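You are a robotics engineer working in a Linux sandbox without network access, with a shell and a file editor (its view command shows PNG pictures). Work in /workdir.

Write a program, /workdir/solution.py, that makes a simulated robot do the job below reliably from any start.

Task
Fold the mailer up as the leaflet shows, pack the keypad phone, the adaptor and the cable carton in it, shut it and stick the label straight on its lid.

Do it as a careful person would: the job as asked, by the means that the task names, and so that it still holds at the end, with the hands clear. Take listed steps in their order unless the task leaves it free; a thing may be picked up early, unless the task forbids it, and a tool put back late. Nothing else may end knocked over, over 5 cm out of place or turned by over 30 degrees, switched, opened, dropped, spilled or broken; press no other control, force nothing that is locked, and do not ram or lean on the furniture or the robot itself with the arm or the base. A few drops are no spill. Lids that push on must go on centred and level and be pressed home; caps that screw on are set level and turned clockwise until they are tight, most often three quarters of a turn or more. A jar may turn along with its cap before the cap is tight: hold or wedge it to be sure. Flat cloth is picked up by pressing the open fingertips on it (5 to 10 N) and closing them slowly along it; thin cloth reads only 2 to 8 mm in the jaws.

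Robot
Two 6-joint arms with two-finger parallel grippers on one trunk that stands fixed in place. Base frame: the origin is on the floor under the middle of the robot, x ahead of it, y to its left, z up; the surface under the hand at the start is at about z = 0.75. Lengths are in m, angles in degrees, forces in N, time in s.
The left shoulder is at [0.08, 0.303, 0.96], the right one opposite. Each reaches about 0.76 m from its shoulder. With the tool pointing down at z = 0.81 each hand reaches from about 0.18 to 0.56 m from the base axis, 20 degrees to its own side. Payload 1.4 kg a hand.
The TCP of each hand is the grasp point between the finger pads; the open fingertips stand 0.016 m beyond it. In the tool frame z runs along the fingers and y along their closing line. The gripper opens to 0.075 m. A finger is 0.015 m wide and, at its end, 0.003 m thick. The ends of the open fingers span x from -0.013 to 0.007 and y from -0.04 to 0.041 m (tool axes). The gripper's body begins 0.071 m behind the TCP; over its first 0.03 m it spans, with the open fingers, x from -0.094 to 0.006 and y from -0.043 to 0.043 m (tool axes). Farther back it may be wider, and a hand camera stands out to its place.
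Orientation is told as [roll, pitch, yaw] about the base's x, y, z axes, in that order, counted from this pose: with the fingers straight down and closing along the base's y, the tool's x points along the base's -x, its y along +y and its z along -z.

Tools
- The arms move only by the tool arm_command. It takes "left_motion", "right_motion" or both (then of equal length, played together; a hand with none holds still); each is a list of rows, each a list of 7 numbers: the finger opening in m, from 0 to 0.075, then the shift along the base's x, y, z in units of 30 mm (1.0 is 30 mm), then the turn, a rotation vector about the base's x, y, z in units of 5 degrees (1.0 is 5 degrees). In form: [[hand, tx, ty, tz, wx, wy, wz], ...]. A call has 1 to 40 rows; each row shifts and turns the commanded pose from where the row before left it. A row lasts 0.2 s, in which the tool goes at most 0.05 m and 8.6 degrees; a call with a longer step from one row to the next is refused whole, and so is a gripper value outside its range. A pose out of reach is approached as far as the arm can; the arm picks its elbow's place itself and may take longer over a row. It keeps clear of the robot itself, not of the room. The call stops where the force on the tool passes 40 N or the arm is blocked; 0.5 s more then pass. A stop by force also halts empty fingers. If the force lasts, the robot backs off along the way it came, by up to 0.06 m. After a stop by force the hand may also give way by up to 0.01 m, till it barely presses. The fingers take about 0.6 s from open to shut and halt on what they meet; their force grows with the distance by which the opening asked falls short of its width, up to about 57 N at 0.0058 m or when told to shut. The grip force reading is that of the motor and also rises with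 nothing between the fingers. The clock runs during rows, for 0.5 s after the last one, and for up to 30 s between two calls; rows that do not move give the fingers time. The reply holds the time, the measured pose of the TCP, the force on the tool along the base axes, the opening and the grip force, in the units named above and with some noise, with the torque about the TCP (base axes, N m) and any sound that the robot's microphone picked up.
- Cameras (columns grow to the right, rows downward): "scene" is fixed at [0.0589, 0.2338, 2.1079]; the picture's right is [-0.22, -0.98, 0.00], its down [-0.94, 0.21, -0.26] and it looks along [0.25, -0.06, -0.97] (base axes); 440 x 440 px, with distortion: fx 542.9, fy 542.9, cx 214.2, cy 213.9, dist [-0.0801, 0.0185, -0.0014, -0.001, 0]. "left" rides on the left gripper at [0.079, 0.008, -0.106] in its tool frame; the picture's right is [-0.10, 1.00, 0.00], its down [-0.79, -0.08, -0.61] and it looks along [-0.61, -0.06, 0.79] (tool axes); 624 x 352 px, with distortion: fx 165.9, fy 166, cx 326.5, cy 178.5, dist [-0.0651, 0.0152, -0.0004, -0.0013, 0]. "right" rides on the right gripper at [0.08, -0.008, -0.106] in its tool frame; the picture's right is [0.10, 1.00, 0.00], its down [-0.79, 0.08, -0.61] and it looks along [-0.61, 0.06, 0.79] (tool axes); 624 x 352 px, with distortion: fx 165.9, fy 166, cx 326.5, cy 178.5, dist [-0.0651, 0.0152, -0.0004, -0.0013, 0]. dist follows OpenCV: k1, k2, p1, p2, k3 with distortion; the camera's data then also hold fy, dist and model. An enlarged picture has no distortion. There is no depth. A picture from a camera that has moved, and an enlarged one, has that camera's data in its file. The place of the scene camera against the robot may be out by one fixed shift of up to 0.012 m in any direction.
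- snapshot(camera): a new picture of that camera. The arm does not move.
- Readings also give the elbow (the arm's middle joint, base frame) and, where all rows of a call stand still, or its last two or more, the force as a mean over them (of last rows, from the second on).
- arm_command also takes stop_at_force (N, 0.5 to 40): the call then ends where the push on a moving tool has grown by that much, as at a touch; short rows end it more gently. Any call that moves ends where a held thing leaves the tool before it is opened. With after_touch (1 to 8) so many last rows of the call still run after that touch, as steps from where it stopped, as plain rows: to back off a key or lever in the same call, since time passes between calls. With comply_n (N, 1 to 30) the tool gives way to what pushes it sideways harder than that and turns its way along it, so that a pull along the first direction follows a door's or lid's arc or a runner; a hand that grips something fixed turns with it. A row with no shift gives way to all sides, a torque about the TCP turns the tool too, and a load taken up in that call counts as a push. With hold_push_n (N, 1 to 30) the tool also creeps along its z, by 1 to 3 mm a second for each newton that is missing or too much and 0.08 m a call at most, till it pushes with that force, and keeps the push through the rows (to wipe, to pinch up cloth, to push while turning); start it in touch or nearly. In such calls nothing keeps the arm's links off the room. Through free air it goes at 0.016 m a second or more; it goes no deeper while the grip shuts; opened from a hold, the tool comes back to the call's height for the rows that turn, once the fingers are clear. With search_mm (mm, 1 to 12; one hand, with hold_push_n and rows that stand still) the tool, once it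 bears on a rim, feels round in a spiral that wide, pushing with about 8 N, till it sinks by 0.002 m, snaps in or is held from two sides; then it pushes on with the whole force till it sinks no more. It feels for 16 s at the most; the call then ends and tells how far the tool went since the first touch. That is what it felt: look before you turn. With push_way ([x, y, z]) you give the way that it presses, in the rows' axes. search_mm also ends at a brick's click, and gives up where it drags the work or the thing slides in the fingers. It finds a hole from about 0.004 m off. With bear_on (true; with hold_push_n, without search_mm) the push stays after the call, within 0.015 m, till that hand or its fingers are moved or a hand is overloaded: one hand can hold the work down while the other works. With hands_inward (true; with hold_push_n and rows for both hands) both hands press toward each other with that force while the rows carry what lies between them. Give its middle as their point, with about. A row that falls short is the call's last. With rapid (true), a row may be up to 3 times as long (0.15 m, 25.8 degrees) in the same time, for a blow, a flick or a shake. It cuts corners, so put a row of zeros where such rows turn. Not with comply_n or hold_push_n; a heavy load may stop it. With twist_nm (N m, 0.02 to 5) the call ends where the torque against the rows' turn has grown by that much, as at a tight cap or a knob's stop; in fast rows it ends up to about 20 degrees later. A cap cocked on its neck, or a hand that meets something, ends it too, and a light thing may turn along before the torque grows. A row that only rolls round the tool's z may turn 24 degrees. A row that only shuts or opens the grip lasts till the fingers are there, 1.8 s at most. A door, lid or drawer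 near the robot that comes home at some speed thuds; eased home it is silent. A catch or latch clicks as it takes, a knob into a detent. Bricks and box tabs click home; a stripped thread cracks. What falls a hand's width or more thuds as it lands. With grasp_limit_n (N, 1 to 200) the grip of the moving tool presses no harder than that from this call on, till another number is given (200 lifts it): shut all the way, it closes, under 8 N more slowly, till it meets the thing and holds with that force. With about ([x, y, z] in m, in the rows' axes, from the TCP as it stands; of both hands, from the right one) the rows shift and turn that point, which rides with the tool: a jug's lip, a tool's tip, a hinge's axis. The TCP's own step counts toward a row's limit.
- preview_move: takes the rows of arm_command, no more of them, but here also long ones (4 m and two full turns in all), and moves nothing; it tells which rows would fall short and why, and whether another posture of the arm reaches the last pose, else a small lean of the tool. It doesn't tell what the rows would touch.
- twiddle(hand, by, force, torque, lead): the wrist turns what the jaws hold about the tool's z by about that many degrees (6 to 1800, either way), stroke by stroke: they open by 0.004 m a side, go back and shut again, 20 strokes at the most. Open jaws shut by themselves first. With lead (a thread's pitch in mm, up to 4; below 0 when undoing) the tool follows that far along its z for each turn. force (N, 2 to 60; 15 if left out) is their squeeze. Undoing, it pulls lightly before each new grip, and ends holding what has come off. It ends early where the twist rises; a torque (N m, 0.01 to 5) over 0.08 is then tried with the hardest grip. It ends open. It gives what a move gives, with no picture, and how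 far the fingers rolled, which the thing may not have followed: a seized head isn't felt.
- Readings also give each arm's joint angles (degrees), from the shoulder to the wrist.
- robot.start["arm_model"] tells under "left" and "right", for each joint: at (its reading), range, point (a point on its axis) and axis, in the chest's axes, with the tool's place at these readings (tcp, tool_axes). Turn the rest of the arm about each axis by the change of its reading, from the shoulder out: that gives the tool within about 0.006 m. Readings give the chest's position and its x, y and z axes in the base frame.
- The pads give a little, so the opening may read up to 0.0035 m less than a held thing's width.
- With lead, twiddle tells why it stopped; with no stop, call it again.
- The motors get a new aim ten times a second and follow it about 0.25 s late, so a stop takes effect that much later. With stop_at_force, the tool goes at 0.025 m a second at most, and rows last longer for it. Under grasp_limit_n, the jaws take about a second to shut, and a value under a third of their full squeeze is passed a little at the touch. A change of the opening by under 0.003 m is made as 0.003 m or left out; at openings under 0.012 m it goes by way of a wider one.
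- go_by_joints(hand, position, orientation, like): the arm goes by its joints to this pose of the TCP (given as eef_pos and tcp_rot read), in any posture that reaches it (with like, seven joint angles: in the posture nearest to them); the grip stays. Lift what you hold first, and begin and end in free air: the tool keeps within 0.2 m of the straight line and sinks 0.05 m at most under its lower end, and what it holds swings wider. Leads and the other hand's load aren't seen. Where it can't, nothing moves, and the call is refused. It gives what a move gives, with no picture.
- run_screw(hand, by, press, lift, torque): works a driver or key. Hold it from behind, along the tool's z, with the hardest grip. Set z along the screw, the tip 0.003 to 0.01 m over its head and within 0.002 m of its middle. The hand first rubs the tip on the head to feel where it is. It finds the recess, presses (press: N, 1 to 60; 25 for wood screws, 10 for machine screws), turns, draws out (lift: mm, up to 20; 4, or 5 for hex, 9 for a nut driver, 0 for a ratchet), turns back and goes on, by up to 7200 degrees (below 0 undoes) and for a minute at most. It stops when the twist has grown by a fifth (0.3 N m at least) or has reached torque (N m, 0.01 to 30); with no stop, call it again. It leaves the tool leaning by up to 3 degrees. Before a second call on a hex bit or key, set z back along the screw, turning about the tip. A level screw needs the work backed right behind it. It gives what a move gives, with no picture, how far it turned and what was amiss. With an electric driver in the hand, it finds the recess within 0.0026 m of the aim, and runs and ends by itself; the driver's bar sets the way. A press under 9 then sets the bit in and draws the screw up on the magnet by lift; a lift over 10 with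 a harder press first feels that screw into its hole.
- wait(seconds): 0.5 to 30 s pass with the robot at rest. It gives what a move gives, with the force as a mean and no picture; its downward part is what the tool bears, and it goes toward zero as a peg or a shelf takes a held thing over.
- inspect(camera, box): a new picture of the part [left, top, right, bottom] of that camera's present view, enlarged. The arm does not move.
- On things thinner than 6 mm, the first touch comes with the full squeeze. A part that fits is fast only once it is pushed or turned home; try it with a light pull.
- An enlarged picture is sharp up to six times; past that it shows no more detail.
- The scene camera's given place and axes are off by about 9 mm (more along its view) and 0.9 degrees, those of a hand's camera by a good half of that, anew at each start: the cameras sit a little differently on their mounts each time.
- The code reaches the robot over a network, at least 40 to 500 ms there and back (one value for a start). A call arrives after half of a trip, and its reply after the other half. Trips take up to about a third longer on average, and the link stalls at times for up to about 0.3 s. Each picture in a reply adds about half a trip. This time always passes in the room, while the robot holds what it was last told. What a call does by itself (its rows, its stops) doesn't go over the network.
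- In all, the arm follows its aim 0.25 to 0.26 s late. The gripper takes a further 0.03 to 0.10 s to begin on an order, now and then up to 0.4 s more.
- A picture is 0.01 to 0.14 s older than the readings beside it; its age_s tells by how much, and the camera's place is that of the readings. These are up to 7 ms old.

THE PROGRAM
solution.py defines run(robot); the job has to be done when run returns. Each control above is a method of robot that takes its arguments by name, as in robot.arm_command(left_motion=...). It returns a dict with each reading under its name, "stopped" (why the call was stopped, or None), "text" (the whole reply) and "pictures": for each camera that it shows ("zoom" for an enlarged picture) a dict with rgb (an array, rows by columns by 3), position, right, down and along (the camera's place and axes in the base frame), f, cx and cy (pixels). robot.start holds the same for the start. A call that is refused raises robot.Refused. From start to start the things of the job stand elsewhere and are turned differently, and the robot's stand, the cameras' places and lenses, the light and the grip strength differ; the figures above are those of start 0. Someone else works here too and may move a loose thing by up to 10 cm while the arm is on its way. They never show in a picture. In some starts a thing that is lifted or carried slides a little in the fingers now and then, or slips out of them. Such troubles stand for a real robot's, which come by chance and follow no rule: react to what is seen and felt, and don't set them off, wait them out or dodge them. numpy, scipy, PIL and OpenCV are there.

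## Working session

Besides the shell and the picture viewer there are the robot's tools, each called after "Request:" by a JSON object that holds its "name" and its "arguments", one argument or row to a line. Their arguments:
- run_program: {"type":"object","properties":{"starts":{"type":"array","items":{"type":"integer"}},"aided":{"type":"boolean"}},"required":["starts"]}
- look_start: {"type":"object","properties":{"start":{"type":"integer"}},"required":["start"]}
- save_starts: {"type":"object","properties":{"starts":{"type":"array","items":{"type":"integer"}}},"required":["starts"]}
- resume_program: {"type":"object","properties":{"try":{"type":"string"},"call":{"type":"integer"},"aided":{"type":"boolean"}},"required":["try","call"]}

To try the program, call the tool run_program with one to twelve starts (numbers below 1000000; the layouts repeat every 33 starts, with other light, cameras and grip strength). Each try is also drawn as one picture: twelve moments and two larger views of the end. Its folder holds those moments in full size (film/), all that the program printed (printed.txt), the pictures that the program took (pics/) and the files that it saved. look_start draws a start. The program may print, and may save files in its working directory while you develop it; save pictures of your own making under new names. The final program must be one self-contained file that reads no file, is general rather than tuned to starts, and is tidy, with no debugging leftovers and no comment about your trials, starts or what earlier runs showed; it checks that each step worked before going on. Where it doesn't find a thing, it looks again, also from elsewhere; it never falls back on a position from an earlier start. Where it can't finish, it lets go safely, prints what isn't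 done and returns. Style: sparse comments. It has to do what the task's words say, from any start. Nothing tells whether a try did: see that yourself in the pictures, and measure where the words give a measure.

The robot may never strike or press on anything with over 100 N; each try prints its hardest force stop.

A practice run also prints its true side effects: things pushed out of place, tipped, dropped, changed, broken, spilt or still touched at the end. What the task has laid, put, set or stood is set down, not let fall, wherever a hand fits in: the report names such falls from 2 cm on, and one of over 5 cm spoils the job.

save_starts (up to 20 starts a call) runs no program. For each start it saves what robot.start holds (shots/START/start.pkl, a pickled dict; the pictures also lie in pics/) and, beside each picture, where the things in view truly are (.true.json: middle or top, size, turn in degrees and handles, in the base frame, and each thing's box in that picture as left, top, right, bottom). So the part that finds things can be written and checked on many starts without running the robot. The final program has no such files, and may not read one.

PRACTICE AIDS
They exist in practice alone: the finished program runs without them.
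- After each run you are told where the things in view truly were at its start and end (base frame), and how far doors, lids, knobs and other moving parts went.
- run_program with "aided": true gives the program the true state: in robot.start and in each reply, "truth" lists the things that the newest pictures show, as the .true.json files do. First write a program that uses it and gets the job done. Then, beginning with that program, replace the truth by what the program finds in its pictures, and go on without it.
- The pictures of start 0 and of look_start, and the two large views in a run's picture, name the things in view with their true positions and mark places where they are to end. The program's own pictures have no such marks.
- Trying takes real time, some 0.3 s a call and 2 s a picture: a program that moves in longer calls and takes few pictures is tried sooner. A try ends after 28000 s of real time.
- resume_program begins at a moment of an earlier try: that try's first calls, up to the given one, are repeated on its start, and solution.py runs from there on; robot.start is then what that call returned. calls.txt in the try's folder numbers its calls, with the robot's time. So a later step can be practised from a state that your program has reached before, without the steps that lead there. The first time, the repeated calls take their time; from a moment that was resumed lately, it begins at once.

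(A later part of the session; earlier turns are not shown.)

```bash
cd /workdir; cat src/a_core.py src/b_see.py
```

```text
"""Folds a roll-end mailer, packs three things in it, shuts it and labels it.

Lengths are in metres and angles in degrees. The mailer's frame has its origin on the bench under
the middle of the floor panel, u towards the lid, v to the left and z up.
"""
import copy

import cv2
import numpy as np
from scipy.ndimage import map_coordinates
from scipy.optimize import least_squares
from scipy.spatial.transform import Rotation

BENCH = 0.75
HANDS = ("left", "right")
SIDE = {"left": 1, "right": -1}
OTHER = {"left": "right", "right": "left"}
DOWN = np.diag([-1.0, 1.0, -1.0])
OPEN = 0.075
TIP = 0.016


class Trouble(Exception):
    """A step could not be finished."""


def vec(*a):
    return np.array(a, float)


def unit(a):
    return a / np.linalg.norm(a)


def cross(a, b):
    return vec(a[1] * b[2] - a[2] * b[1], a[2] * b[0] - a[0] * b[2], a[0] * b[1] - a[1] * b[0])


def expm(w):
    return cv2.Rodrigues(np.asarray(w, float))[0]


def logm(R):
    return Rotation.from_matrix(R).as_rotvec()


def rx(a):
    return expm((np.radians(a), 0, 0))


def ry(a):
    return expm((0, np.radians(a), 0))


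def rz(a):
    return expm((0, 0, np.radians(a)))


def sin(a):
    return np.sin(np.radians(a))


def cos(a):
    return np.cos(np.radians(a))


def wrap(a, period=360):
    return (a + period / 2) % period - period / 2


class Pose:
    """A place and orientation of the TCP, the finger opening, and the force and moment that the hand exerts."""

    def __init__(self, p, R, w, load=(0,) * 6):
        self.p, self.R, self.w, self.load = p, R, w, vec(*load)

    def point(self, x=0.0, y=0.0, z=TIP):
        return self.p + self.R @ vec(x, y, z)

    def shifted(self, d):
        return Pose(self.p + d, self.R, self.w, self.load)

    def opened(self, w):
        return Pose(self.p, self.R, w, self.load)

    def pushing(self, force, point=(0, 0, TIP)):
        return Pose(self.p, self.R, self.w, self.load + np.r_[force, cross(self.R @ vec(*point), force)])

    def towards(self, other, s):
        turn = expm(s * logm(other.R @ self.R.T))
        return Pose(self.p + s * (other.p - self.p), turn @ self.R, self.w + s * (other.w - self.w),
                    self.load + s * (other.load - self.load))


class Frame:
    """A place and heading on the bench."""

    def __init__(self, x, y, yaw):
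        self.o, self.yaw, self.R = vec(x, y, BENCH), yaw, rz(yaw)

    def out(self, p):
        return np.asarray(p, float) @ self.R.T + self.o

    def into(self, p):
        return (np.asarray(p, float) - self.o) @ self.R

    def pose(self, p, turn, w, point=(0, 0, TIP), push=(0, 0, 0)):
        """The pose, turned so from pointing down, that puts this point of the tool at p."""
        R = self.R @ turn @ DOWN
        return Pose(self.out(p) - R @ vec(*point), R, w).pushing(self.R @ push, point)

    def swung(self, pose, pivot, turn):
        pivot, turn = self.out(pivot), self.R @ turn @ self.R.T
        return Pose(pivot + turn @ (pose.p - pivot), turn @ pose.R, pose.w, pose.load)


class Arm:
    """Kinematics of one arm, and a linear model of how far it truly lies from its readings."""

    JOINTS = [0, 1, 3, 4, 5, 6]
    # joint zeros, sag, shift and tilt of the mount, link lengths, then the camera's shift and turn
    MEAN = vec(*[0] * 6, 0.0005, 0.002, 0.007, 0.008, *[0] * 13)
    SPREAD = vec(*[0.012] * 3, *[0.04] * 3, 0.001, 0.002, 0.005, 0.01, *[0.004] * 3, 0.004, 0.004,
                 0.002, 0.002, *[0.004] * 3, *[0.006] * 3)
    STIFFNESS = vec(68, 68, 68, 11, 11, 10)
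    FRICTION = np.radians([0.17, 0.72, 0.52, 0.42, 0.33, 0.33])
    DROOP = np.radians([0, 0, -0.28, 0.12, 0, 0])
    REVERSAL = np.radians([0.1, 0.15, 0.15, 0.3, 0.3, 0.3])

    def __init__(self, name, start):
        model = start["arm_model"][name]
        chest = vec(*start["chest position"])
        self.name = name
        self.zero = np.radians(model["at"])[self.JOINTS]
        self.limits = np.radians(model["range"])[self.JOINTS]
        self.points = np.array(model["point"])[self.JOINTS] + chest
        self.axes = np.array([unit(vec(*model["axis"][j])) for j in self.JOINTS])
        self.tcp = vec(*model["tcp"]) + chest
        self.tool = Rotation.from_matrix(np.array(model["tool_axes"]).T).as_matrix()
        self.errors = self.MEAN.copy()
        self.read(start)
        self.restart(self.reading.w)

    def restart(self, w):
        """Takes the measured pose for the commanded one, as the robot does after a stop."""
        self.command, self.aim = self.reading.opened(w), self.actual.opened(w)
        self.wanted, self.heading, self.bias = self.q, np.zeros(6), np.zeros(3)

    def read(self, reply):
        n = self.name
        R = Rotation.from_euler("xyz", reply[n + "_tcp_rot"], degrees=True).as_matrix() @ DOWN
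        self.reading = Pose(vec(*reply[n + "_eef_pos"]), R, float(np.clip(reply[n + "_width"], 0, OPEN)))
        self.q = np.radians(reply[n + "_joint angles"])[self.JOINTS]
        self.force = vec(*reply[n + "_contact_force"])

    def forward(self, q):
        R, t, axes, points = np.eye(3), np.zeros(3), [], []
        for axis, point, angle in zip(self.axes, self.points, q - self.zero):
            axes.append(R @ axis)
            points.append(R @ point + t)
            turn = expm(axis * angle)
            t = t + R @ (point - turn @ point)
            R = R @ turn
        p, axes, points = R @ self.tcp + t, np.array(axes), np.array(points)
        return p, R @ self.tool, np.vstack([np.cross(axes, p - points).T, axes.T]), points

    def inverse(self, pose, q):
        """Joint angles for a pose, and how far they miss it."""
        for _ in range(30):
            p, R, J, _ = self.forward(q)
            e = np.r_[pose.p - p, 0.2 * logm(pose.R @ R.T)]
            if np.linalg.norm(e) < 2e-4:
                break
            J[3:] *= 0.2
            step = J.T @ np.linalg.solve(J @ J.T + 1e-5 * np.eye(6), e)
            q = q + step / max(1.0, abs(step).max() / 0.4)
            q = np.clip(q, self.limits[:, 0] + 0.04, self.limits[:, 1] - 0.04)
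            q[2] = max(q[2], 0.6)
        return q, np.linalg.norm(e)

    def error_terms(self, q):
        """The TCP's shift and turn for one unit of each of the arm's own errors."""
        p, R, J, pts = self.forward(q)
        masses = [(pts[1:3].mean(0), 1.2, 1), (pts[2:4].mean(0), 1.0, 2), (pts[3], 0.8, 3),
                  (p + R @ vec(-0.04, 0, -0.1), 0.7, 5)]
        load = [sum(cross(c - pts[j], (0, 0, -9.8 * m)) @ J[3:, j] for c, m, last in masses if last >= j)
                for j in range(1, 5)]
        shifts = [np.r_[d, 0, 0, 0] for d in np.eye(3)]
        tilts = [np.r_[cross(a, p - pts[0]), a] for a in np.eye(3)[:2]]
        links = [np.r_[unit(pts[j + 1] - pts[j]), 0, 0, 0] for j in (1, 2)]
        return np.column_stack([J, J[:, 1:5] * load, *shifts, *tilts, *links])

    def corrected(self, pose, q, sign=1):
        e = sign * self.error_terms(q) @ self.errors[:-6]
        return Pose(pose.p + e[:3], expm(e[3:]) @ pose.R, pose.w)

    @property
    def actual(self):
        return self.corrected(self.reading, self.q)

    def reaches(self, *poses):
        q = self.q
        for pose in poses:
            q, miss = self.inverse(pose, q)
            if miss > 0.002:
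                return False
        return True

    @property
    def lag(self):
        return self.aim.point() - self.actual.point()

    def lean_in(self, most):
        """Adds the push that makes up for the lag, up to so many newtons in the soft directions."""
        _, R, J, _ = self.forward(self.q)
        J = J[:3] + np.cross(J[3:].T, TIP * R[:, 2]).T
        give, ways = np.linalg.eigh(J / self.STIFFNESS @ J.T)
        most = np.maximum(most, 0.004 / give)
        self.bias = ways @ np.clip(self.bias @ ways + 0.75 * (self.lag @ ways) / give, -most, most)

    def rows(self, way):
        """Command rows that lead the soft joints by their friction and by the push that is wanted."""
        q, rows = self.q, []
        for k, pose in enumerate(way):
            q, _ = self.inverse(pose, q)
            q, _ = self.inverse(self.corrected(pose, q, -1), q)
            wanted = q + self.forward(q)[2].T @ pose.pushing(self.bias).load / self.STIFFNESS
            self.heading = np.clip(self.heading + (wanted - self.wanted) / self.REVERSAL, -1, 1)
            self.wanted = wanted
            p, R = self.forward(wanted + self.FRICTION * self.heading + self.DROOP)[:2]
            while True:
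                shift, turn = p - self.command.p, logm(R @ self.command.R.T)
                s = 1 / max(1.0, np.linalg.norm(shift) / 0.049, np.linalg.norm(turn) / np.radians(8.5))
                w = float(np.clip(pose.w, 0, OPEN))
                rows.append([w, *(s * shift / 0.03).tolist(), *(s * np.degrees(turn) / 5).tolist()])
                self.command = Pose(self.command.p + s * shift, expm(s * turn) @ self.command.R, w)
                if s == 1 or k < len(way) - 1:
                    break
        self.aim = way[-1]
        return rows


class Rig:
    """Moves the two arms along paths that are given in true coordinates."""

    def __init__(self, robot):
        self.robot = robot
        self.arm = {h: Arm(h, robot.start) for h in HANDS}
        self.reply = robot.start

    def call(self, **arguments):
        self.reply = self.robot.arm_command(**arguments)
        for arm in self.arm.values():
            arm.read(self.reply)
        return self.reply["stopped"]

    @property
    def slipped(self):
        return "left the tool" in (self.reply.get("stopped") or "")

    def move(self, step=0.02, turn=6.0, rest=0, options=None, **paths):
        """Goes through the poses given for each hand; says whether it got to the end."""
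        paths = {h: list(p) if isinstance(p, (list, tuple)) else [p] for h, p in paths.items()}
        ways = {h: [self.arm[h].aim] for h in paths}
        for k in range(max(map(len, paths.values()))):
            legs = {h: (ways[h][-1], p[min(k, len(p) - 1)]) for h, p in paths.items()}
            n = int(np.ceil(max(max(np.linalg.norm(b.p - a.p) / step, abs(b.w - a.w) / max(step, 0.006),
                                    np.degrees(np.linalg.norm(logm(b.R @ a.R.T))) / turn,
                                    np.linalg.norm(b.load - a.load) / 6, 1)
                                for a, b in legs.values())))
            for h, (a, b) in legs.items():
                ways[h] += [a.towards(b, (i + 1) / n) for i in range(n)]
        rows = {h: self.arm[h].rows(way[1:] + way[-1:] * rest) for h, way in ways.items()}
        length = max(map(len, rows.values()))
        rows = {h: r + [[r[-1][0], 0, 0, 0, 0, 0, 0]] * (length - len(r)) for h, r in rows.items()}
        for i in range(0, length, 40):
            stopped = self.call(**{h + "_motion": r[i:i + 40] for h, r in rows.items()}, **options or {})
            short = [h for h in paths if f"{h} hand out of reach" in self.reply["text"]]
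            for h in HANDS if stopped else paths if short and i + 40 < length else short:
                self.arm[h].restart(rows[h][i:i + 40][-1][0] if h in rows else self.arm[h].aim.w)
            if stopped or short:
                return False
        return True

    def follow(self, hand, poses, step=0.01, most=4.0, within=0.002, gate=1.0):
        """Goes through the poses, making up for light loads as they show; says whether it got there."""
        arm = self.arm[hand]
        for pose in poses:
            for _ in range(4):
                if not self.move(step, **{hand: pose}) and not self.slipped:
                    return False
                lag = np.linalg.norm(arm.lag)
                if pose is poses[-1] and lag < within:
                    return True
                arm.lean_in(most)
                if pose is not poses[-1] and lag < gate:
                    break
        return lag < 3 * within

    def relax(self, hand):
        self.arm[hand].bias = np.zeros(3)

    def nudge(self, hand, shift, step=0.01):
        return self.move(step, **{hand: self.arm[hand].aim.shifted(vec(*shift))})


class View:
    """A picture and the camera that took it."""

    def __init__(self, picture):
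        self.rgb = np.asarray(picture["rgb"])
        self.o = vec(*picture["position"])
        axes = np.column_stack([picture[k] for k in ("right", "down", "along")])
        self.R = Rotation.from_matrix(axes).as_matrix()
        self.f = vec(picture["f"], picture.get("fy", picture["f"]))
        self.c = vec(picture["cx"], picture["cy"])
        self.dist = np.zeros(5) if picture.get("dist") is None else vec(*picture["dist"])
        self.size = vec(*self.rgb.shape[1::-1])
        self.log = np.log(cv2.GaussianBlur(self.rgb.astype(np.float32), (0, 0), 0.8) + 6)
        self.hue = cv2.GaussianBlur(self.log[..., [1, 0]] - self.log[..., [0, 2]], (0, 0), 1.0)

    def moved(self, x, pivot):
        view, turn = copy.copy(self), expm(x[3:])
        view.o, view.R = pivot + turn @ (self.o - pivot) + x[:3], turn @ self.R
        return view

    def project(self, P):
        Q = (P - self.o) @ self.R
        n = np.clip(Q[..., :2] / np.maximum(Q[..., 2:], 1e-3), -4, 4)
        x, y = n[..., 0], n[..., 1]
        k1, k2, p1, p2, _ = self.dist
        r = x * x + y * y
        s = 1 + k1 * r + k2 * r * r
        return np.stack([x * s + 2 * p1 * x * y + p2 * (r + 2 * x * x),
                         y * s + p1 * (r + 2 * y * y) + 2 * p2 * x * y], -1) * self.f + self.c

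    def rays(self, px):
        n = ((np.asarray(px, float) - self.c) / self.f).reshape(-1, 1, 2)
        n = cv2.undistortPoints(n, np.eye(3), self.dist)[:, 0]
        return np.c_[n, np.ones(len(n))] @ self.R.T

    def lift(self, px, z):
        d = self.rays(px)
        return self.o + d * (z - self.o[2]) / d[:, 2:]

    def shows(self, px, margin=0):
        return ((px > margin) & (px < self.size - 1 - margin)).all(-1)

    def sample(self, image, px):
        px = px.astype(np.float32)
        return cv2.remap(image, px[..., 0], px[..., 1], cv2.INTER_LINEAR, borderMode=cv2.BORDER_REPLICATE)


def mirrored(half):
    return half + [(u, -v) for u, v in half[::-1]]


def blank_panels():
    """Each panel's parent, the way it reaches out from its crease, and its outline in mm."""
    panels = {
        "floor": (None, (0, 0), mirrored([(-54, 95.7), (54, 95.7)])),
        "front": ("floor", (-1, 0), mirrored([(-106, 2), (-109, 8), (-116.2, 10.5), (-116.2, 92.2), (-54, 92.2)])),
        "back": ("floor", (1, 0), mirrored([(54, 92.2), (117, 92.2)])),
        "lid": ("back", (1, 0), mirrored([(117, 84.5), (221.5, 84.5)])),
        "tuck": ("lid", (1, 0), mirrored([(221.5, 80), (260, 80), (272, 74), (278, 57)])),
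    }
    ear = [(56.5, 92.2), (56.5, 139), (60, 142), (99.5, 142), (113.5, 118), (115, 92.2)]
    sides = {
        "front ear": ("front", [(-u, v) for u, v in ear[::-1]]),
        "back ear": ("back", ear),
        "outer": ("floor", [(-55.5, 95.7), (-55.5, 158.8), (55.5, 158.8), (55.5, 95.7)]),
        "top": ("outer", [(-52, 158.8), (-52, 165.6), (52, 165.6), (52, 158.8)]),
        "inner": ("top", [(-52, 165.6), (-48.5, 227.6), (48.5, 227.6), (52, 165.6)]),
        "wing": ("lid", [(120, 84.5), (126, 103), (137, 117), (151, 130), (164, 138.5), (196, 138.5), (215, 84.5)]),
    }
    for hand, s in SIDE.items():
        for name, (parent, outline) in sides.items():
            parent = f"{hand} {parent}" if parent in sides else parent
            panels[f"{hand} {name}"] = (parent, (0, s), [(u, s * v) for u, v in outline[::s]])
    return panels


class Mailer:
    """Where the mailer lies and how far each crease is folded."""

    PANELS = blank_panels()
    CARD = 0.003

    def __init__(self, frame, folds=None):
        self.frame = frame
        self.folds = dict.fromkeys(self.PANELS, 0.0) | (folds or {})

    def varied(self, x, names=()):
        f = self.frame
        folds = {n: self.folds[n] + np.degrees(a) for n, a in zip(names, x[3:])}
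        return Mailer(Frame(f.o[0] + x[0], f.o[1] + x[1], f.yaw + np.degrees(x[2])), self.folds | folds)

    @classmethod
    def outline(cls, name):
        flat = np.array(cls.PANELS[name][2]) / 1000
        return np.c_[flat, np.full(len(flat), cls.CARD / 2)]

    def placements(self):
        """For each panel, the turn and shift that take it from the flat blank to its place."""
        placed = {None: (self.frame.R, self.frame.o)}
        for name, (parent, way, _) in self.PANELS.items():
            R, t = placed[parent]
            if self.folds[name]:
                way = vec(*way, 0)
                crease = way * (self.outline(name) @ way).min() + (0, 0, self.CARD / 2)
                turn = expm(cross(way, (0, 0, 1)) * np.radians(self.folds[name]))
                R, t = R @ turn, t + R @ (crease - turn @ crease)
            placed[name] = R, t
        del placed[None]
        return placed

    def polygons(self):
        return {name: self.outline(name) @ R.T + t for name, (R, t) in self.placements().items()}

    def silhouette(self, view):
        mask = np.zeros(view.rgb.shape[:2], np.uint8)
        for corners in self.polygons().values():
            ring = np.concatenate([np.linspace(a, b, 4, False) for a, b in zip(corners, np.roll(corners, -1, 0))])
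            cv2.fillPoly(mask, [np.round(view.project(ring) * 8).astype(np.int32)], 1, shift=3)
        return mask


def rim_samples(spacing=0.005):
    """Points along the edges of all panels, each with its edge's direction and its panel's number."""
    rows = []
    for k, name in enumerate(Mailer.PANELS):
        corners = Mailer.outline(name)
        for a, b in zip(corners, np.roll(corners, -1, 0)):
            n = int(np.linalg.norm(b - a) / spacing)
            rows += [np.r_[a + (b - a) * (i + 0.5) / n, unit(b - a), k] for i in range(n) if n > 1]
    rows = np.array(rows)
    return rows[:, :3], rows[:, 3:6], rows[:, 6].astype(int)


RIM, RIM_WAY, RIM_PANEL = rim_samples()


def rim(mailer, eye):
    """The edge samples on the faces turned to the eye, their directions and the ways out of the card."""
    R, t = (np.array(a)[RIM_PANEL] for a in zip(*mailer.placements().values()))
    P, way, normal = np.einsum("nij,nj->ni", R, RIM) + t, np.einsum("nij,nj->ni", R, RIM_WAY), R[:, :, 2]
    facing = np.sign(((eye - P) * normal).sum(1))[:, None]
    return P + facing * normal * Mailer.CARD / 2, way, np.cross(normal, way)


def find_edges(view, mailer, reach):
    """Where, within reach pixels of the model's outline, the picture turns from card to bench."""
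    P, way, out = rim(mailer, view.o)
    px = view.project(P)
    along = view.project(P + 1e-3 * way) - px
    normal = along[:, ::-1] * (-1, 1) / (np.linalg.norm(along, axis=1)[:, None] + 1e-9)
    normal *= np.sign((normal * (view.project(P + 1e-3 * out) - px)).sum(1))[:, None]
    ray = P - view.o
    use = view.shows(px, 8) & (ray @ view.R[:, 2] > 0.4 * np.linalg.norm(ray, axis=1))
    beyond = px[:, None] + normal[:, None] * vec(2.5, 4, 6)[:, None]
    use &= ~view.sample(mailer.silhouette(view), beyond).any(1)
    s = np.arange(-reach - 4, reach + 4.1, 0.5)
    line = px[:, None] + normal[:, None] * s[:, None]
    hue, light = view.sample(view.hue, line), view.sample(view.log, line)[..., 1]

    def drop(a, k):
        return a[:, 8 - k:len(s) - 8 - k] - a[:, 8 + k:len(s) - 8 + k]

    score = drop(hue[..., 0], 6) + 0.3 * drop(light, 4) if reach > 5 else drop(light, 2)
    score *= (hue[:, :-16, 1] > 0.25) & (hue[:, 16:, 1] > 0.35) & (drop(hue[..., 0], 8) > 0.05)
    j, i = np.clip(score.argmax(1), 1, score.shape[1] - 2), np.arange(len(P))
    a, b, c = score[i, j - 1], score[i, j], score[i, j + 1]
    offset = s[8 + j] + 0.5 * np.clip(0.5 * (a - c) / np.minimum(a - 2 * b + c, -1e-6), -1, 1)
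    found = use & (b > 0.1)
    return found, (px + normal * offset[:, None])[found], normal[found], use.sum()


def fit_outline(vary, spread, reaches):
    """Fits the unknowns of vary(x) -> (views, mailer) to the outline seen in the pictures.

    Gives them, their covariance and the share of the outline that was found where it should be.
    """
    x = np.zeros(len(spread))
    for reach in reaches:
        views, mailer = vary(x)
        edges = [find_edges(view, mailer, reach) for view in views]

        def misses(x):
            views, mailer = vary(x)
            return np.concatenate([((view.project(rim(mailer, view.o)[0][found]) - px) * normal).sum(1)
                                   for view, (found, px, normal, _) in zip(views, edges)])

        miss, scale = misses(x), max(0.5, reach / 5)
        J = np.column_stack([(misses(x + d) - miss) / 1e-5 for d in 1e-5 * np.eye(len(x))])
        step = np.zeros(len(x))
        for _ in range(12):
            weight = 1 / (scale ** 2 + (miss + J @ step) ** 2)
            information = (J.T * weight) @ J / 4 + np.diag(spread ** -2.0)
            step = -np.linalg.solve(information, (J.T * weight) @ miss / 4 + x / spread ** 2)
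        x = x + step
    share = (abs(miss + J @ step) < 1).sum() / max(1, sum(e[3] for e in edges))
    return x, np.linalg.inv(information), share


def search_blank(view, near=None, cell=0.004):
    """Matches the flat blank, at every place and heading or near a frame, against the card's colour."""
    n = int(0.31 / cell)
    middle, span = (vec(0.45, 0), 0.28) if near is None else (near.o, 0.05)
    steps = cell * np.arange(-n - int(span / cell), n + int(span / cell) + 1)
    x, y = np.meshgrid(middle[0] + steps, middle[1] + steps, indexing="ij")
    P = np.dstack([x, y, np.full_like(x, BENCH)])
    px, ray = view.project(P), P - view.o
    hue = view.sample(view.hue, px)
    warm = view.shows(px) & (ray @ view.R[:, 2] > 0.4 * np.linalg.norm(ray, axis=2))
    warm &= (hue[..., 1] > 0.3) & (hue[..., 0] < -0.05)
    if warm.sum() < 100:
        return 0.0, Mailer(near or Frame(*middle, 0))
    pale = hue[..., 0] - 0.4 * hue[..., 1]
    split = np.percentile(pale[warm], [25, 92]).mean()
    card = np.where(warm, np.clip((pale - split) / 0.08, -1, 1), 0).astype(np.float32)
    best = (-np.inf,)
    for yaw in range(-180, 180, 4) if near is None else near.yaw + np.arange(-8, 9, 2):
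        shape = np.zeros((2 * n + 1, 2 * n + 1), np.uint8)
        for corners in Mailer(Frame(0, 0, yaw)).polygons().values():
            cv2.fillPoly(shape, [np.round((corners[:, 1::-1] / cell + n) * 8).astype(np.int32)], 1, shift=3)
        pattern = 2.0 * shape - cv2.dilate(shape, np.ones((11, 11), np.uint8))
        score = cv2.matchTemplate(card, pattern.astype(np.float32), cv2.TM_CCORR) / abs(pattern).sum()
        i, j = np.unravel_index(score.argmax(), score.shape)
        best = max(best, (score[i, j], x[i + n, 0], y[0, j + n], yaw))
    return best[0], Mailer(Frame(*best[1:]))
```

```bash
cd /workdir; cat src/c_eyes.py src/d_job.py
```

```text
def about(view_pivot, pivot, axes):
    """The shifts and turns about one pivot that unit moves along and about these axes make at another."""
    return np.block([[axes, np.cross(axes.T, view_pivot - pivot).T], [np.zeros((3, 3)), axes]])


class Eyes:
    """The three cameras, with what has been learnt of their errors and those of the arms."""

    SCENE_SPREAD = vec(0.008, 0.008, 0.012, 0.015, 0.015, 0.015)
    FINGER_TIPS = np.array([(0.006, -0.039, TIP), (0.006, 0.039, TIP)])

    def __init__(self, rig):
        self.rig = rig
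        self.scene_error = np.zeros(6)
        self.scene = View(rig.robot.start["pictures"]["scene"])

    def take(self, camera, box=None):
        """A picture as the robot gives it, with the state of the arm that carries the camera."""
        if box is None:
            view = View(self.rig.robot.snapshot(camera=camera)["pictures"][camera])
        else:
            view = View(self.rig.robot.inspect(camera=camera, box=[int(b) for b in box])["pictures"]["zoom"])
        arm = self.rig.arm.get(camera)
        return camera, view, arm and arm.reading, arm and arm.error_terms(arm.q)

    def placed(self, shot):
        camera, view, tool, terms = shot
        if camera == "scene":
            return view.moved(self.scene_error, view.o)
        errors = self.rig.arm[camera].errors
        mount = np.r_[tool.R @ errors[-6:-3], tool.R @ errors[-3:]]
        return view.moved(mount, view.o).moved(terms @ errors[:-6], tool.p)

    def look(self, camera, box=None):
        return self.placed(self.take(camera, box))

    def scene_box(self, centre, radius):
        view = self.scene.moved(self.scene_error, self.scene.o)
        half = min(radius * view.f[0] / ((centre - view.o) @ view.R[:, 2]), view.size.min() / 2 - 1)
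        middle = np.clip(view.project(centre), half, view.size - 1 - half)
        return [*(middle - half), *(middle + half)]

    def overview(self, centre, radius):
        return self.look("scene", self.scene_box(centre, radius))

    def finger_tips(self, shots):
        """The pixels of the two open fingertips: the peaks of what stays dark in all these pictures."""
        _, view, tool, _ = shots[0]
        light, found = np.max([shot[1].rgb[..., 0] for shot in shots], 0).astype(float), []
        expected = view.project(tool.p + self.FINGER_TIPS @ tool.R.T)
        mm = np.linalg.norm(expected[0] - expected[1]) / 78
        for x, y in expected:
            left, top = int(x - 14 * mm), int(y - 14 * mm)
            patch = cv2.GaussianBlur(light[top:int(y + 22 * mm), left:int(x + 14 * mm)], (0, 0), 0.8)
            dark = patch < 0.55 * np.median(patch[:int(6 * mm)])
            count, labels, stats, _ = cv2.connectedComponentsWithStats(dark.astype(np.uint8))
            if count < 2:
                return None
            ys, xs = np.nonzero(labels == 1 + stats[1:, cv2.CC_STAT_AREA].argmax())
            found.append((left + xs[ys < ys.min() + mm].mean(), top + ys.min() - 0.5))
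        shift = np.array(found) - expected
        return np.array(found) if (abs(shift[0] - shift[1]) < (7 * mm, 2.5 * mm)).all() else None

    def calibrate(self, shots, tips, mailer):
        """Fits the errors of arms and cameras, and the blank's place, to pictures of the flat blank."""
        n = len(Arm.MEAN)
        part = {"left": slice(0, n), "right": slice(n, 2 * n), "scene": slice(2 * n, 2 * n + 6)}
        spread = np.r_[Arm.SPREAD, Arm.SPREAD, self.SCENE_SPREAD, 0.1, 0.1, 0.5]
        mean = np.r_[Arm.MEAN, Arm.MEAN, np.zeros(9)]
        sightings = [self.first_sight(shot, mailer) for shot in shots]
        for _ in range(3):
            now = np.r_[self.rig.arm["left"].errors, self.rig.arm["right"].errors, self.scene_error, 0, 0, 0]
            blocks = []
            for shot, (seen, pivot, covariance) in ((a, b) for a, b in zip(shots, sightings) if b):
                camera, view, tool, terms = shot
                placed, frame, A = self.placed(shot), mailer.frame, np.zeros((6, len(now)))
                turn = frame.R @ seen.R @ placed.R.T
                y = np.r_[frame.out(seen.o) - pivot - turn @ (placed.o - pivot), logm(turn)]
                A[:, -3:] = -about(pivot, frame.o, np.eye(3))[:, [0, 1, 5]]
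                if camera == "scene":
                    A[:, part[camera]] = about(pivot, placed.o, np.eye(3))
                else:
                    A[:, part[camera]] = np.c_[terms, about(pivot, placed.o, tool.R)]
                root = np.linalg.inv(np.linalg.cholesky(covariance + np.diag([0.0008] * 3 + [0.003] * 3) ** 2))
                blocks.append((root @ A, root @ y))
            for shot, px in tips:
                camera, view, tool, _ = shot
                errors, A = self.rig.arm[camera].errors[-6:], np.zeros((4, len(now)))

                def shown(e):
                    mounted = view.moved(np.r_[tool.R @ e[:3], tool.R @ e[3:]], view.o)
                    return mounted.project(tool.p + self.FINGER_TIPS @ tool.R.T).ravel() / (0.003 * view.f[0])

                A[:, part[camera].stop - 6:part[camera].stop] = np.transpose(
                    [(shown(errors + d) - shown(errors)) / 1e-5 for d in 1e-5 * np.eye(6)])
                blocks.append((A, px.ravel() / (0.003 * view.f[0]) - shown(errors)))
            weights = np.ones(len(blocks))
            for _ in range(4):
                step = np.linalg.lstsq(np.vstack([np.diag(1 / spread)] + [w * A for w, (A, _) in zip(weights, blocks)]),
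                                       np.concatenate([(mean - now) / spread] + [w * y for w, (_, y) in zip(weights, blocks)]),
                                       rcond=None)[0]
                misfit = np.array([np.mean((A @ step - y) ** 2) for A, y in blocks])
                weights = 1 / np.sqrt(1 + misfit / 4)
            for hand in HANDS:
                self.rig.arm[hand].errors = (now + step)[part[hand]]
            self.scene_error = (now + step)[part["scene"]]
            mailer = mailer.varied(step[-3:])
        return mailer, misfit

    def first_sight(self, shot, mailer):
        """The camera's pose in the blank's frame, as this picture alone gives it."""
        camera, _, tool, _ = shot
        view = self.placed(shot)
        pivot = mailer.frame.o if camera == "scene" else tool.p
        score, near = search_blank(view, mailer.frame)
        x, covariance, share = fit_outline(lambda x: ([view.moved(x, pivot)], near),
                                           vec(0.02, 0.02, 0.02, 0.1, 0.1, 0.1), (16, 12, 8, 5, 3, 3))
        if share < 0.3:
            return None
        seen = view.moved(x, pivot)
        seen.o, seen.R = near.frame.into(seen.o), near.frame.R.T @ seen.R
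        return seen, pivot, covariance


def lean(hand, pitch=0.0, roll=0.0, yaw=0.0, swing=0.0):
    """A tool turned by yaw towards the other hand, its top leant out to its own side and to the robot,
    and the whole then swung round from that side towards the robot."""
    return rz(SIDE[hand] * swing) @ ry(-pitch) @ rx(-SIDE[hand] * roll) @ rz(-SIDE[hand] * yaw)


class Job:
    def __init__(self, robot):
        self.rig = Rig(robot)
        self.arm = self.rig.arm
        self.eyes = Eyes(self.rig)
        self.mailer = Mailer(Frame(0.4, 0, 0))

    @property
    def frame(self):
        return self.mailer.frame

    def pose(self, *arguments, **named):
        return self.mailer.frame.pose(*arguments, **named)

    def park(self, *hands):
        spots = {h: Pose(vec(0.26, SIDE[h] * 0.47, 0.96), rz(SIDE[h] * 20) @ DOWN, OPEN) for h in hands}
        self.rig.move(0.04, 7.5, **spots)

    def find_blank(self):
        view = self.eyes.overview(vec(0.45, 0, BENCH), 0.45)
        score, mailer = search_blank(view)
        x, _, share = fit_outline(lambda x: ([view], mailer.varied(x)), vec(0.02, 0.02, 0.1), (6, 4, 3))
        self.mailer = mailer.varied(x)
        return score, share

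    def track(self, *names):
        """Measures the mailer's place and these folds anew."""
        view, mailer = self.eyes.overview(self.frame.out((0.02, 0, 0.03)), 0.27), self.mailer
        x, covariance, share = fit_outline(lambda x: ([view], mailer.varied(x, names)),
                                           vec(0.02, 0.02, 0.1, *[0.2] * len(names)), (16, 12, 8, 5, 3, 3))
        self.mailer = mailer.varied(x, names)
        return share

    def calibrate(self, frame, places):
        shots, tips = [self.eyes.take("scene", self.eyes.scene_box(self.frame.out((0.07, 0, 0)), 0.29))], []
        for hand in HANDS:
            close = []
            for u, v, z, *turn in places:
                self.rig.move(0.04, 7.5, **{hand: frame.pose((u, SIDE[hand] * v, z), lean(hand, *turn), OPEN)})
                shots.append(self.eyes.take(hand))
                if turn[0] > 20:
                    close.append(self.eyes.take(hand, (256, 110, 396, 210)))
            px = self.eyes.finger_tips(close) if close else None
            if px is not None:
                tips.append((close[0], px))
            self.rig.nudge(hand, (0, 0, 0.06), 0.04)
            self.park(hand)
        self.mailer, misfit = self.eyes.calibrate(shots, tips, self.mailer)
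        return misfit

    def touch(self, p, turn, force=(0, 0, 0)):
        """The pose of the shut fingers whose lowest corner is at the height of p."""
        R = turn @ DOWN
        return self.pose(vec(*p) + (0, 0, 0.0055 * abs(R[2, 0]) + 0.003 * abs(R[2, 1])), turn, 0, push=force)

    def drag(self, frames, spots):
        """Presses two fingertips on these spots of the flat blank and slides it through the frames."""
        start, paths, ends = self.frame, {}, {}
        for hand, spot in spots.items():
            turn = rz(-start.yaw) @ lean(hand, 5, 25, 45)
            first = self.touch((*spot, Mailer.CARD), turn)
            way = [f.out((*spot, 0)) - start.out((*spot, 0)) for f in [start] + frames]
            path = [first, first.pushing((0, 0, -5))]
            for a, b in zip(way, way[1:]):
                push = 3.2 * unit(b - a + 1e-9) - (0, 0, 5)
                path += [first.shifted(a).pushing(push), first.shifted(b).pushing(push)]
            last = first.shifted(way[-1])
            paths[hand] = path + [last.pushing((0, 0, -5)), last, last.shifted((0, 0, 0.02))]
            ends[hand] = last.shifted((0, 0, 0.1))
        self.rig.move(0.04, 7.5, **{h: p[0].shifted((0, 0, 0.08)) for h, p in paths.items()})
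        self.rig.move(0.012, **paths)
        self.rig.move(0.04, **ends)
        self.park(*HANDS)


ROUGH = ((-0.02, 0.06, 0.12, 10, 10, 30), (0.0, 0.12, 0.12, 0, 25, 90))
FINE = ((0.0, 0.22, 0.09, 0, 10, 90), (0.08, 0.15, 0.09, 25, 30, 70), (-0.02, 0.12, 0.09, 0, 40, 90),
        (-0.11, 0.02, 0.07, 5, 10, 80), (-0.04, -0.03, 0.09, 30, 20, 40), (-0.07, 0.15, 0.06, -5, -10, 0),
        (0.0, 0.08, 0.08, 30, 0, -20), (-0.02, 0.02, 0.04, 15, 0, 0))
```

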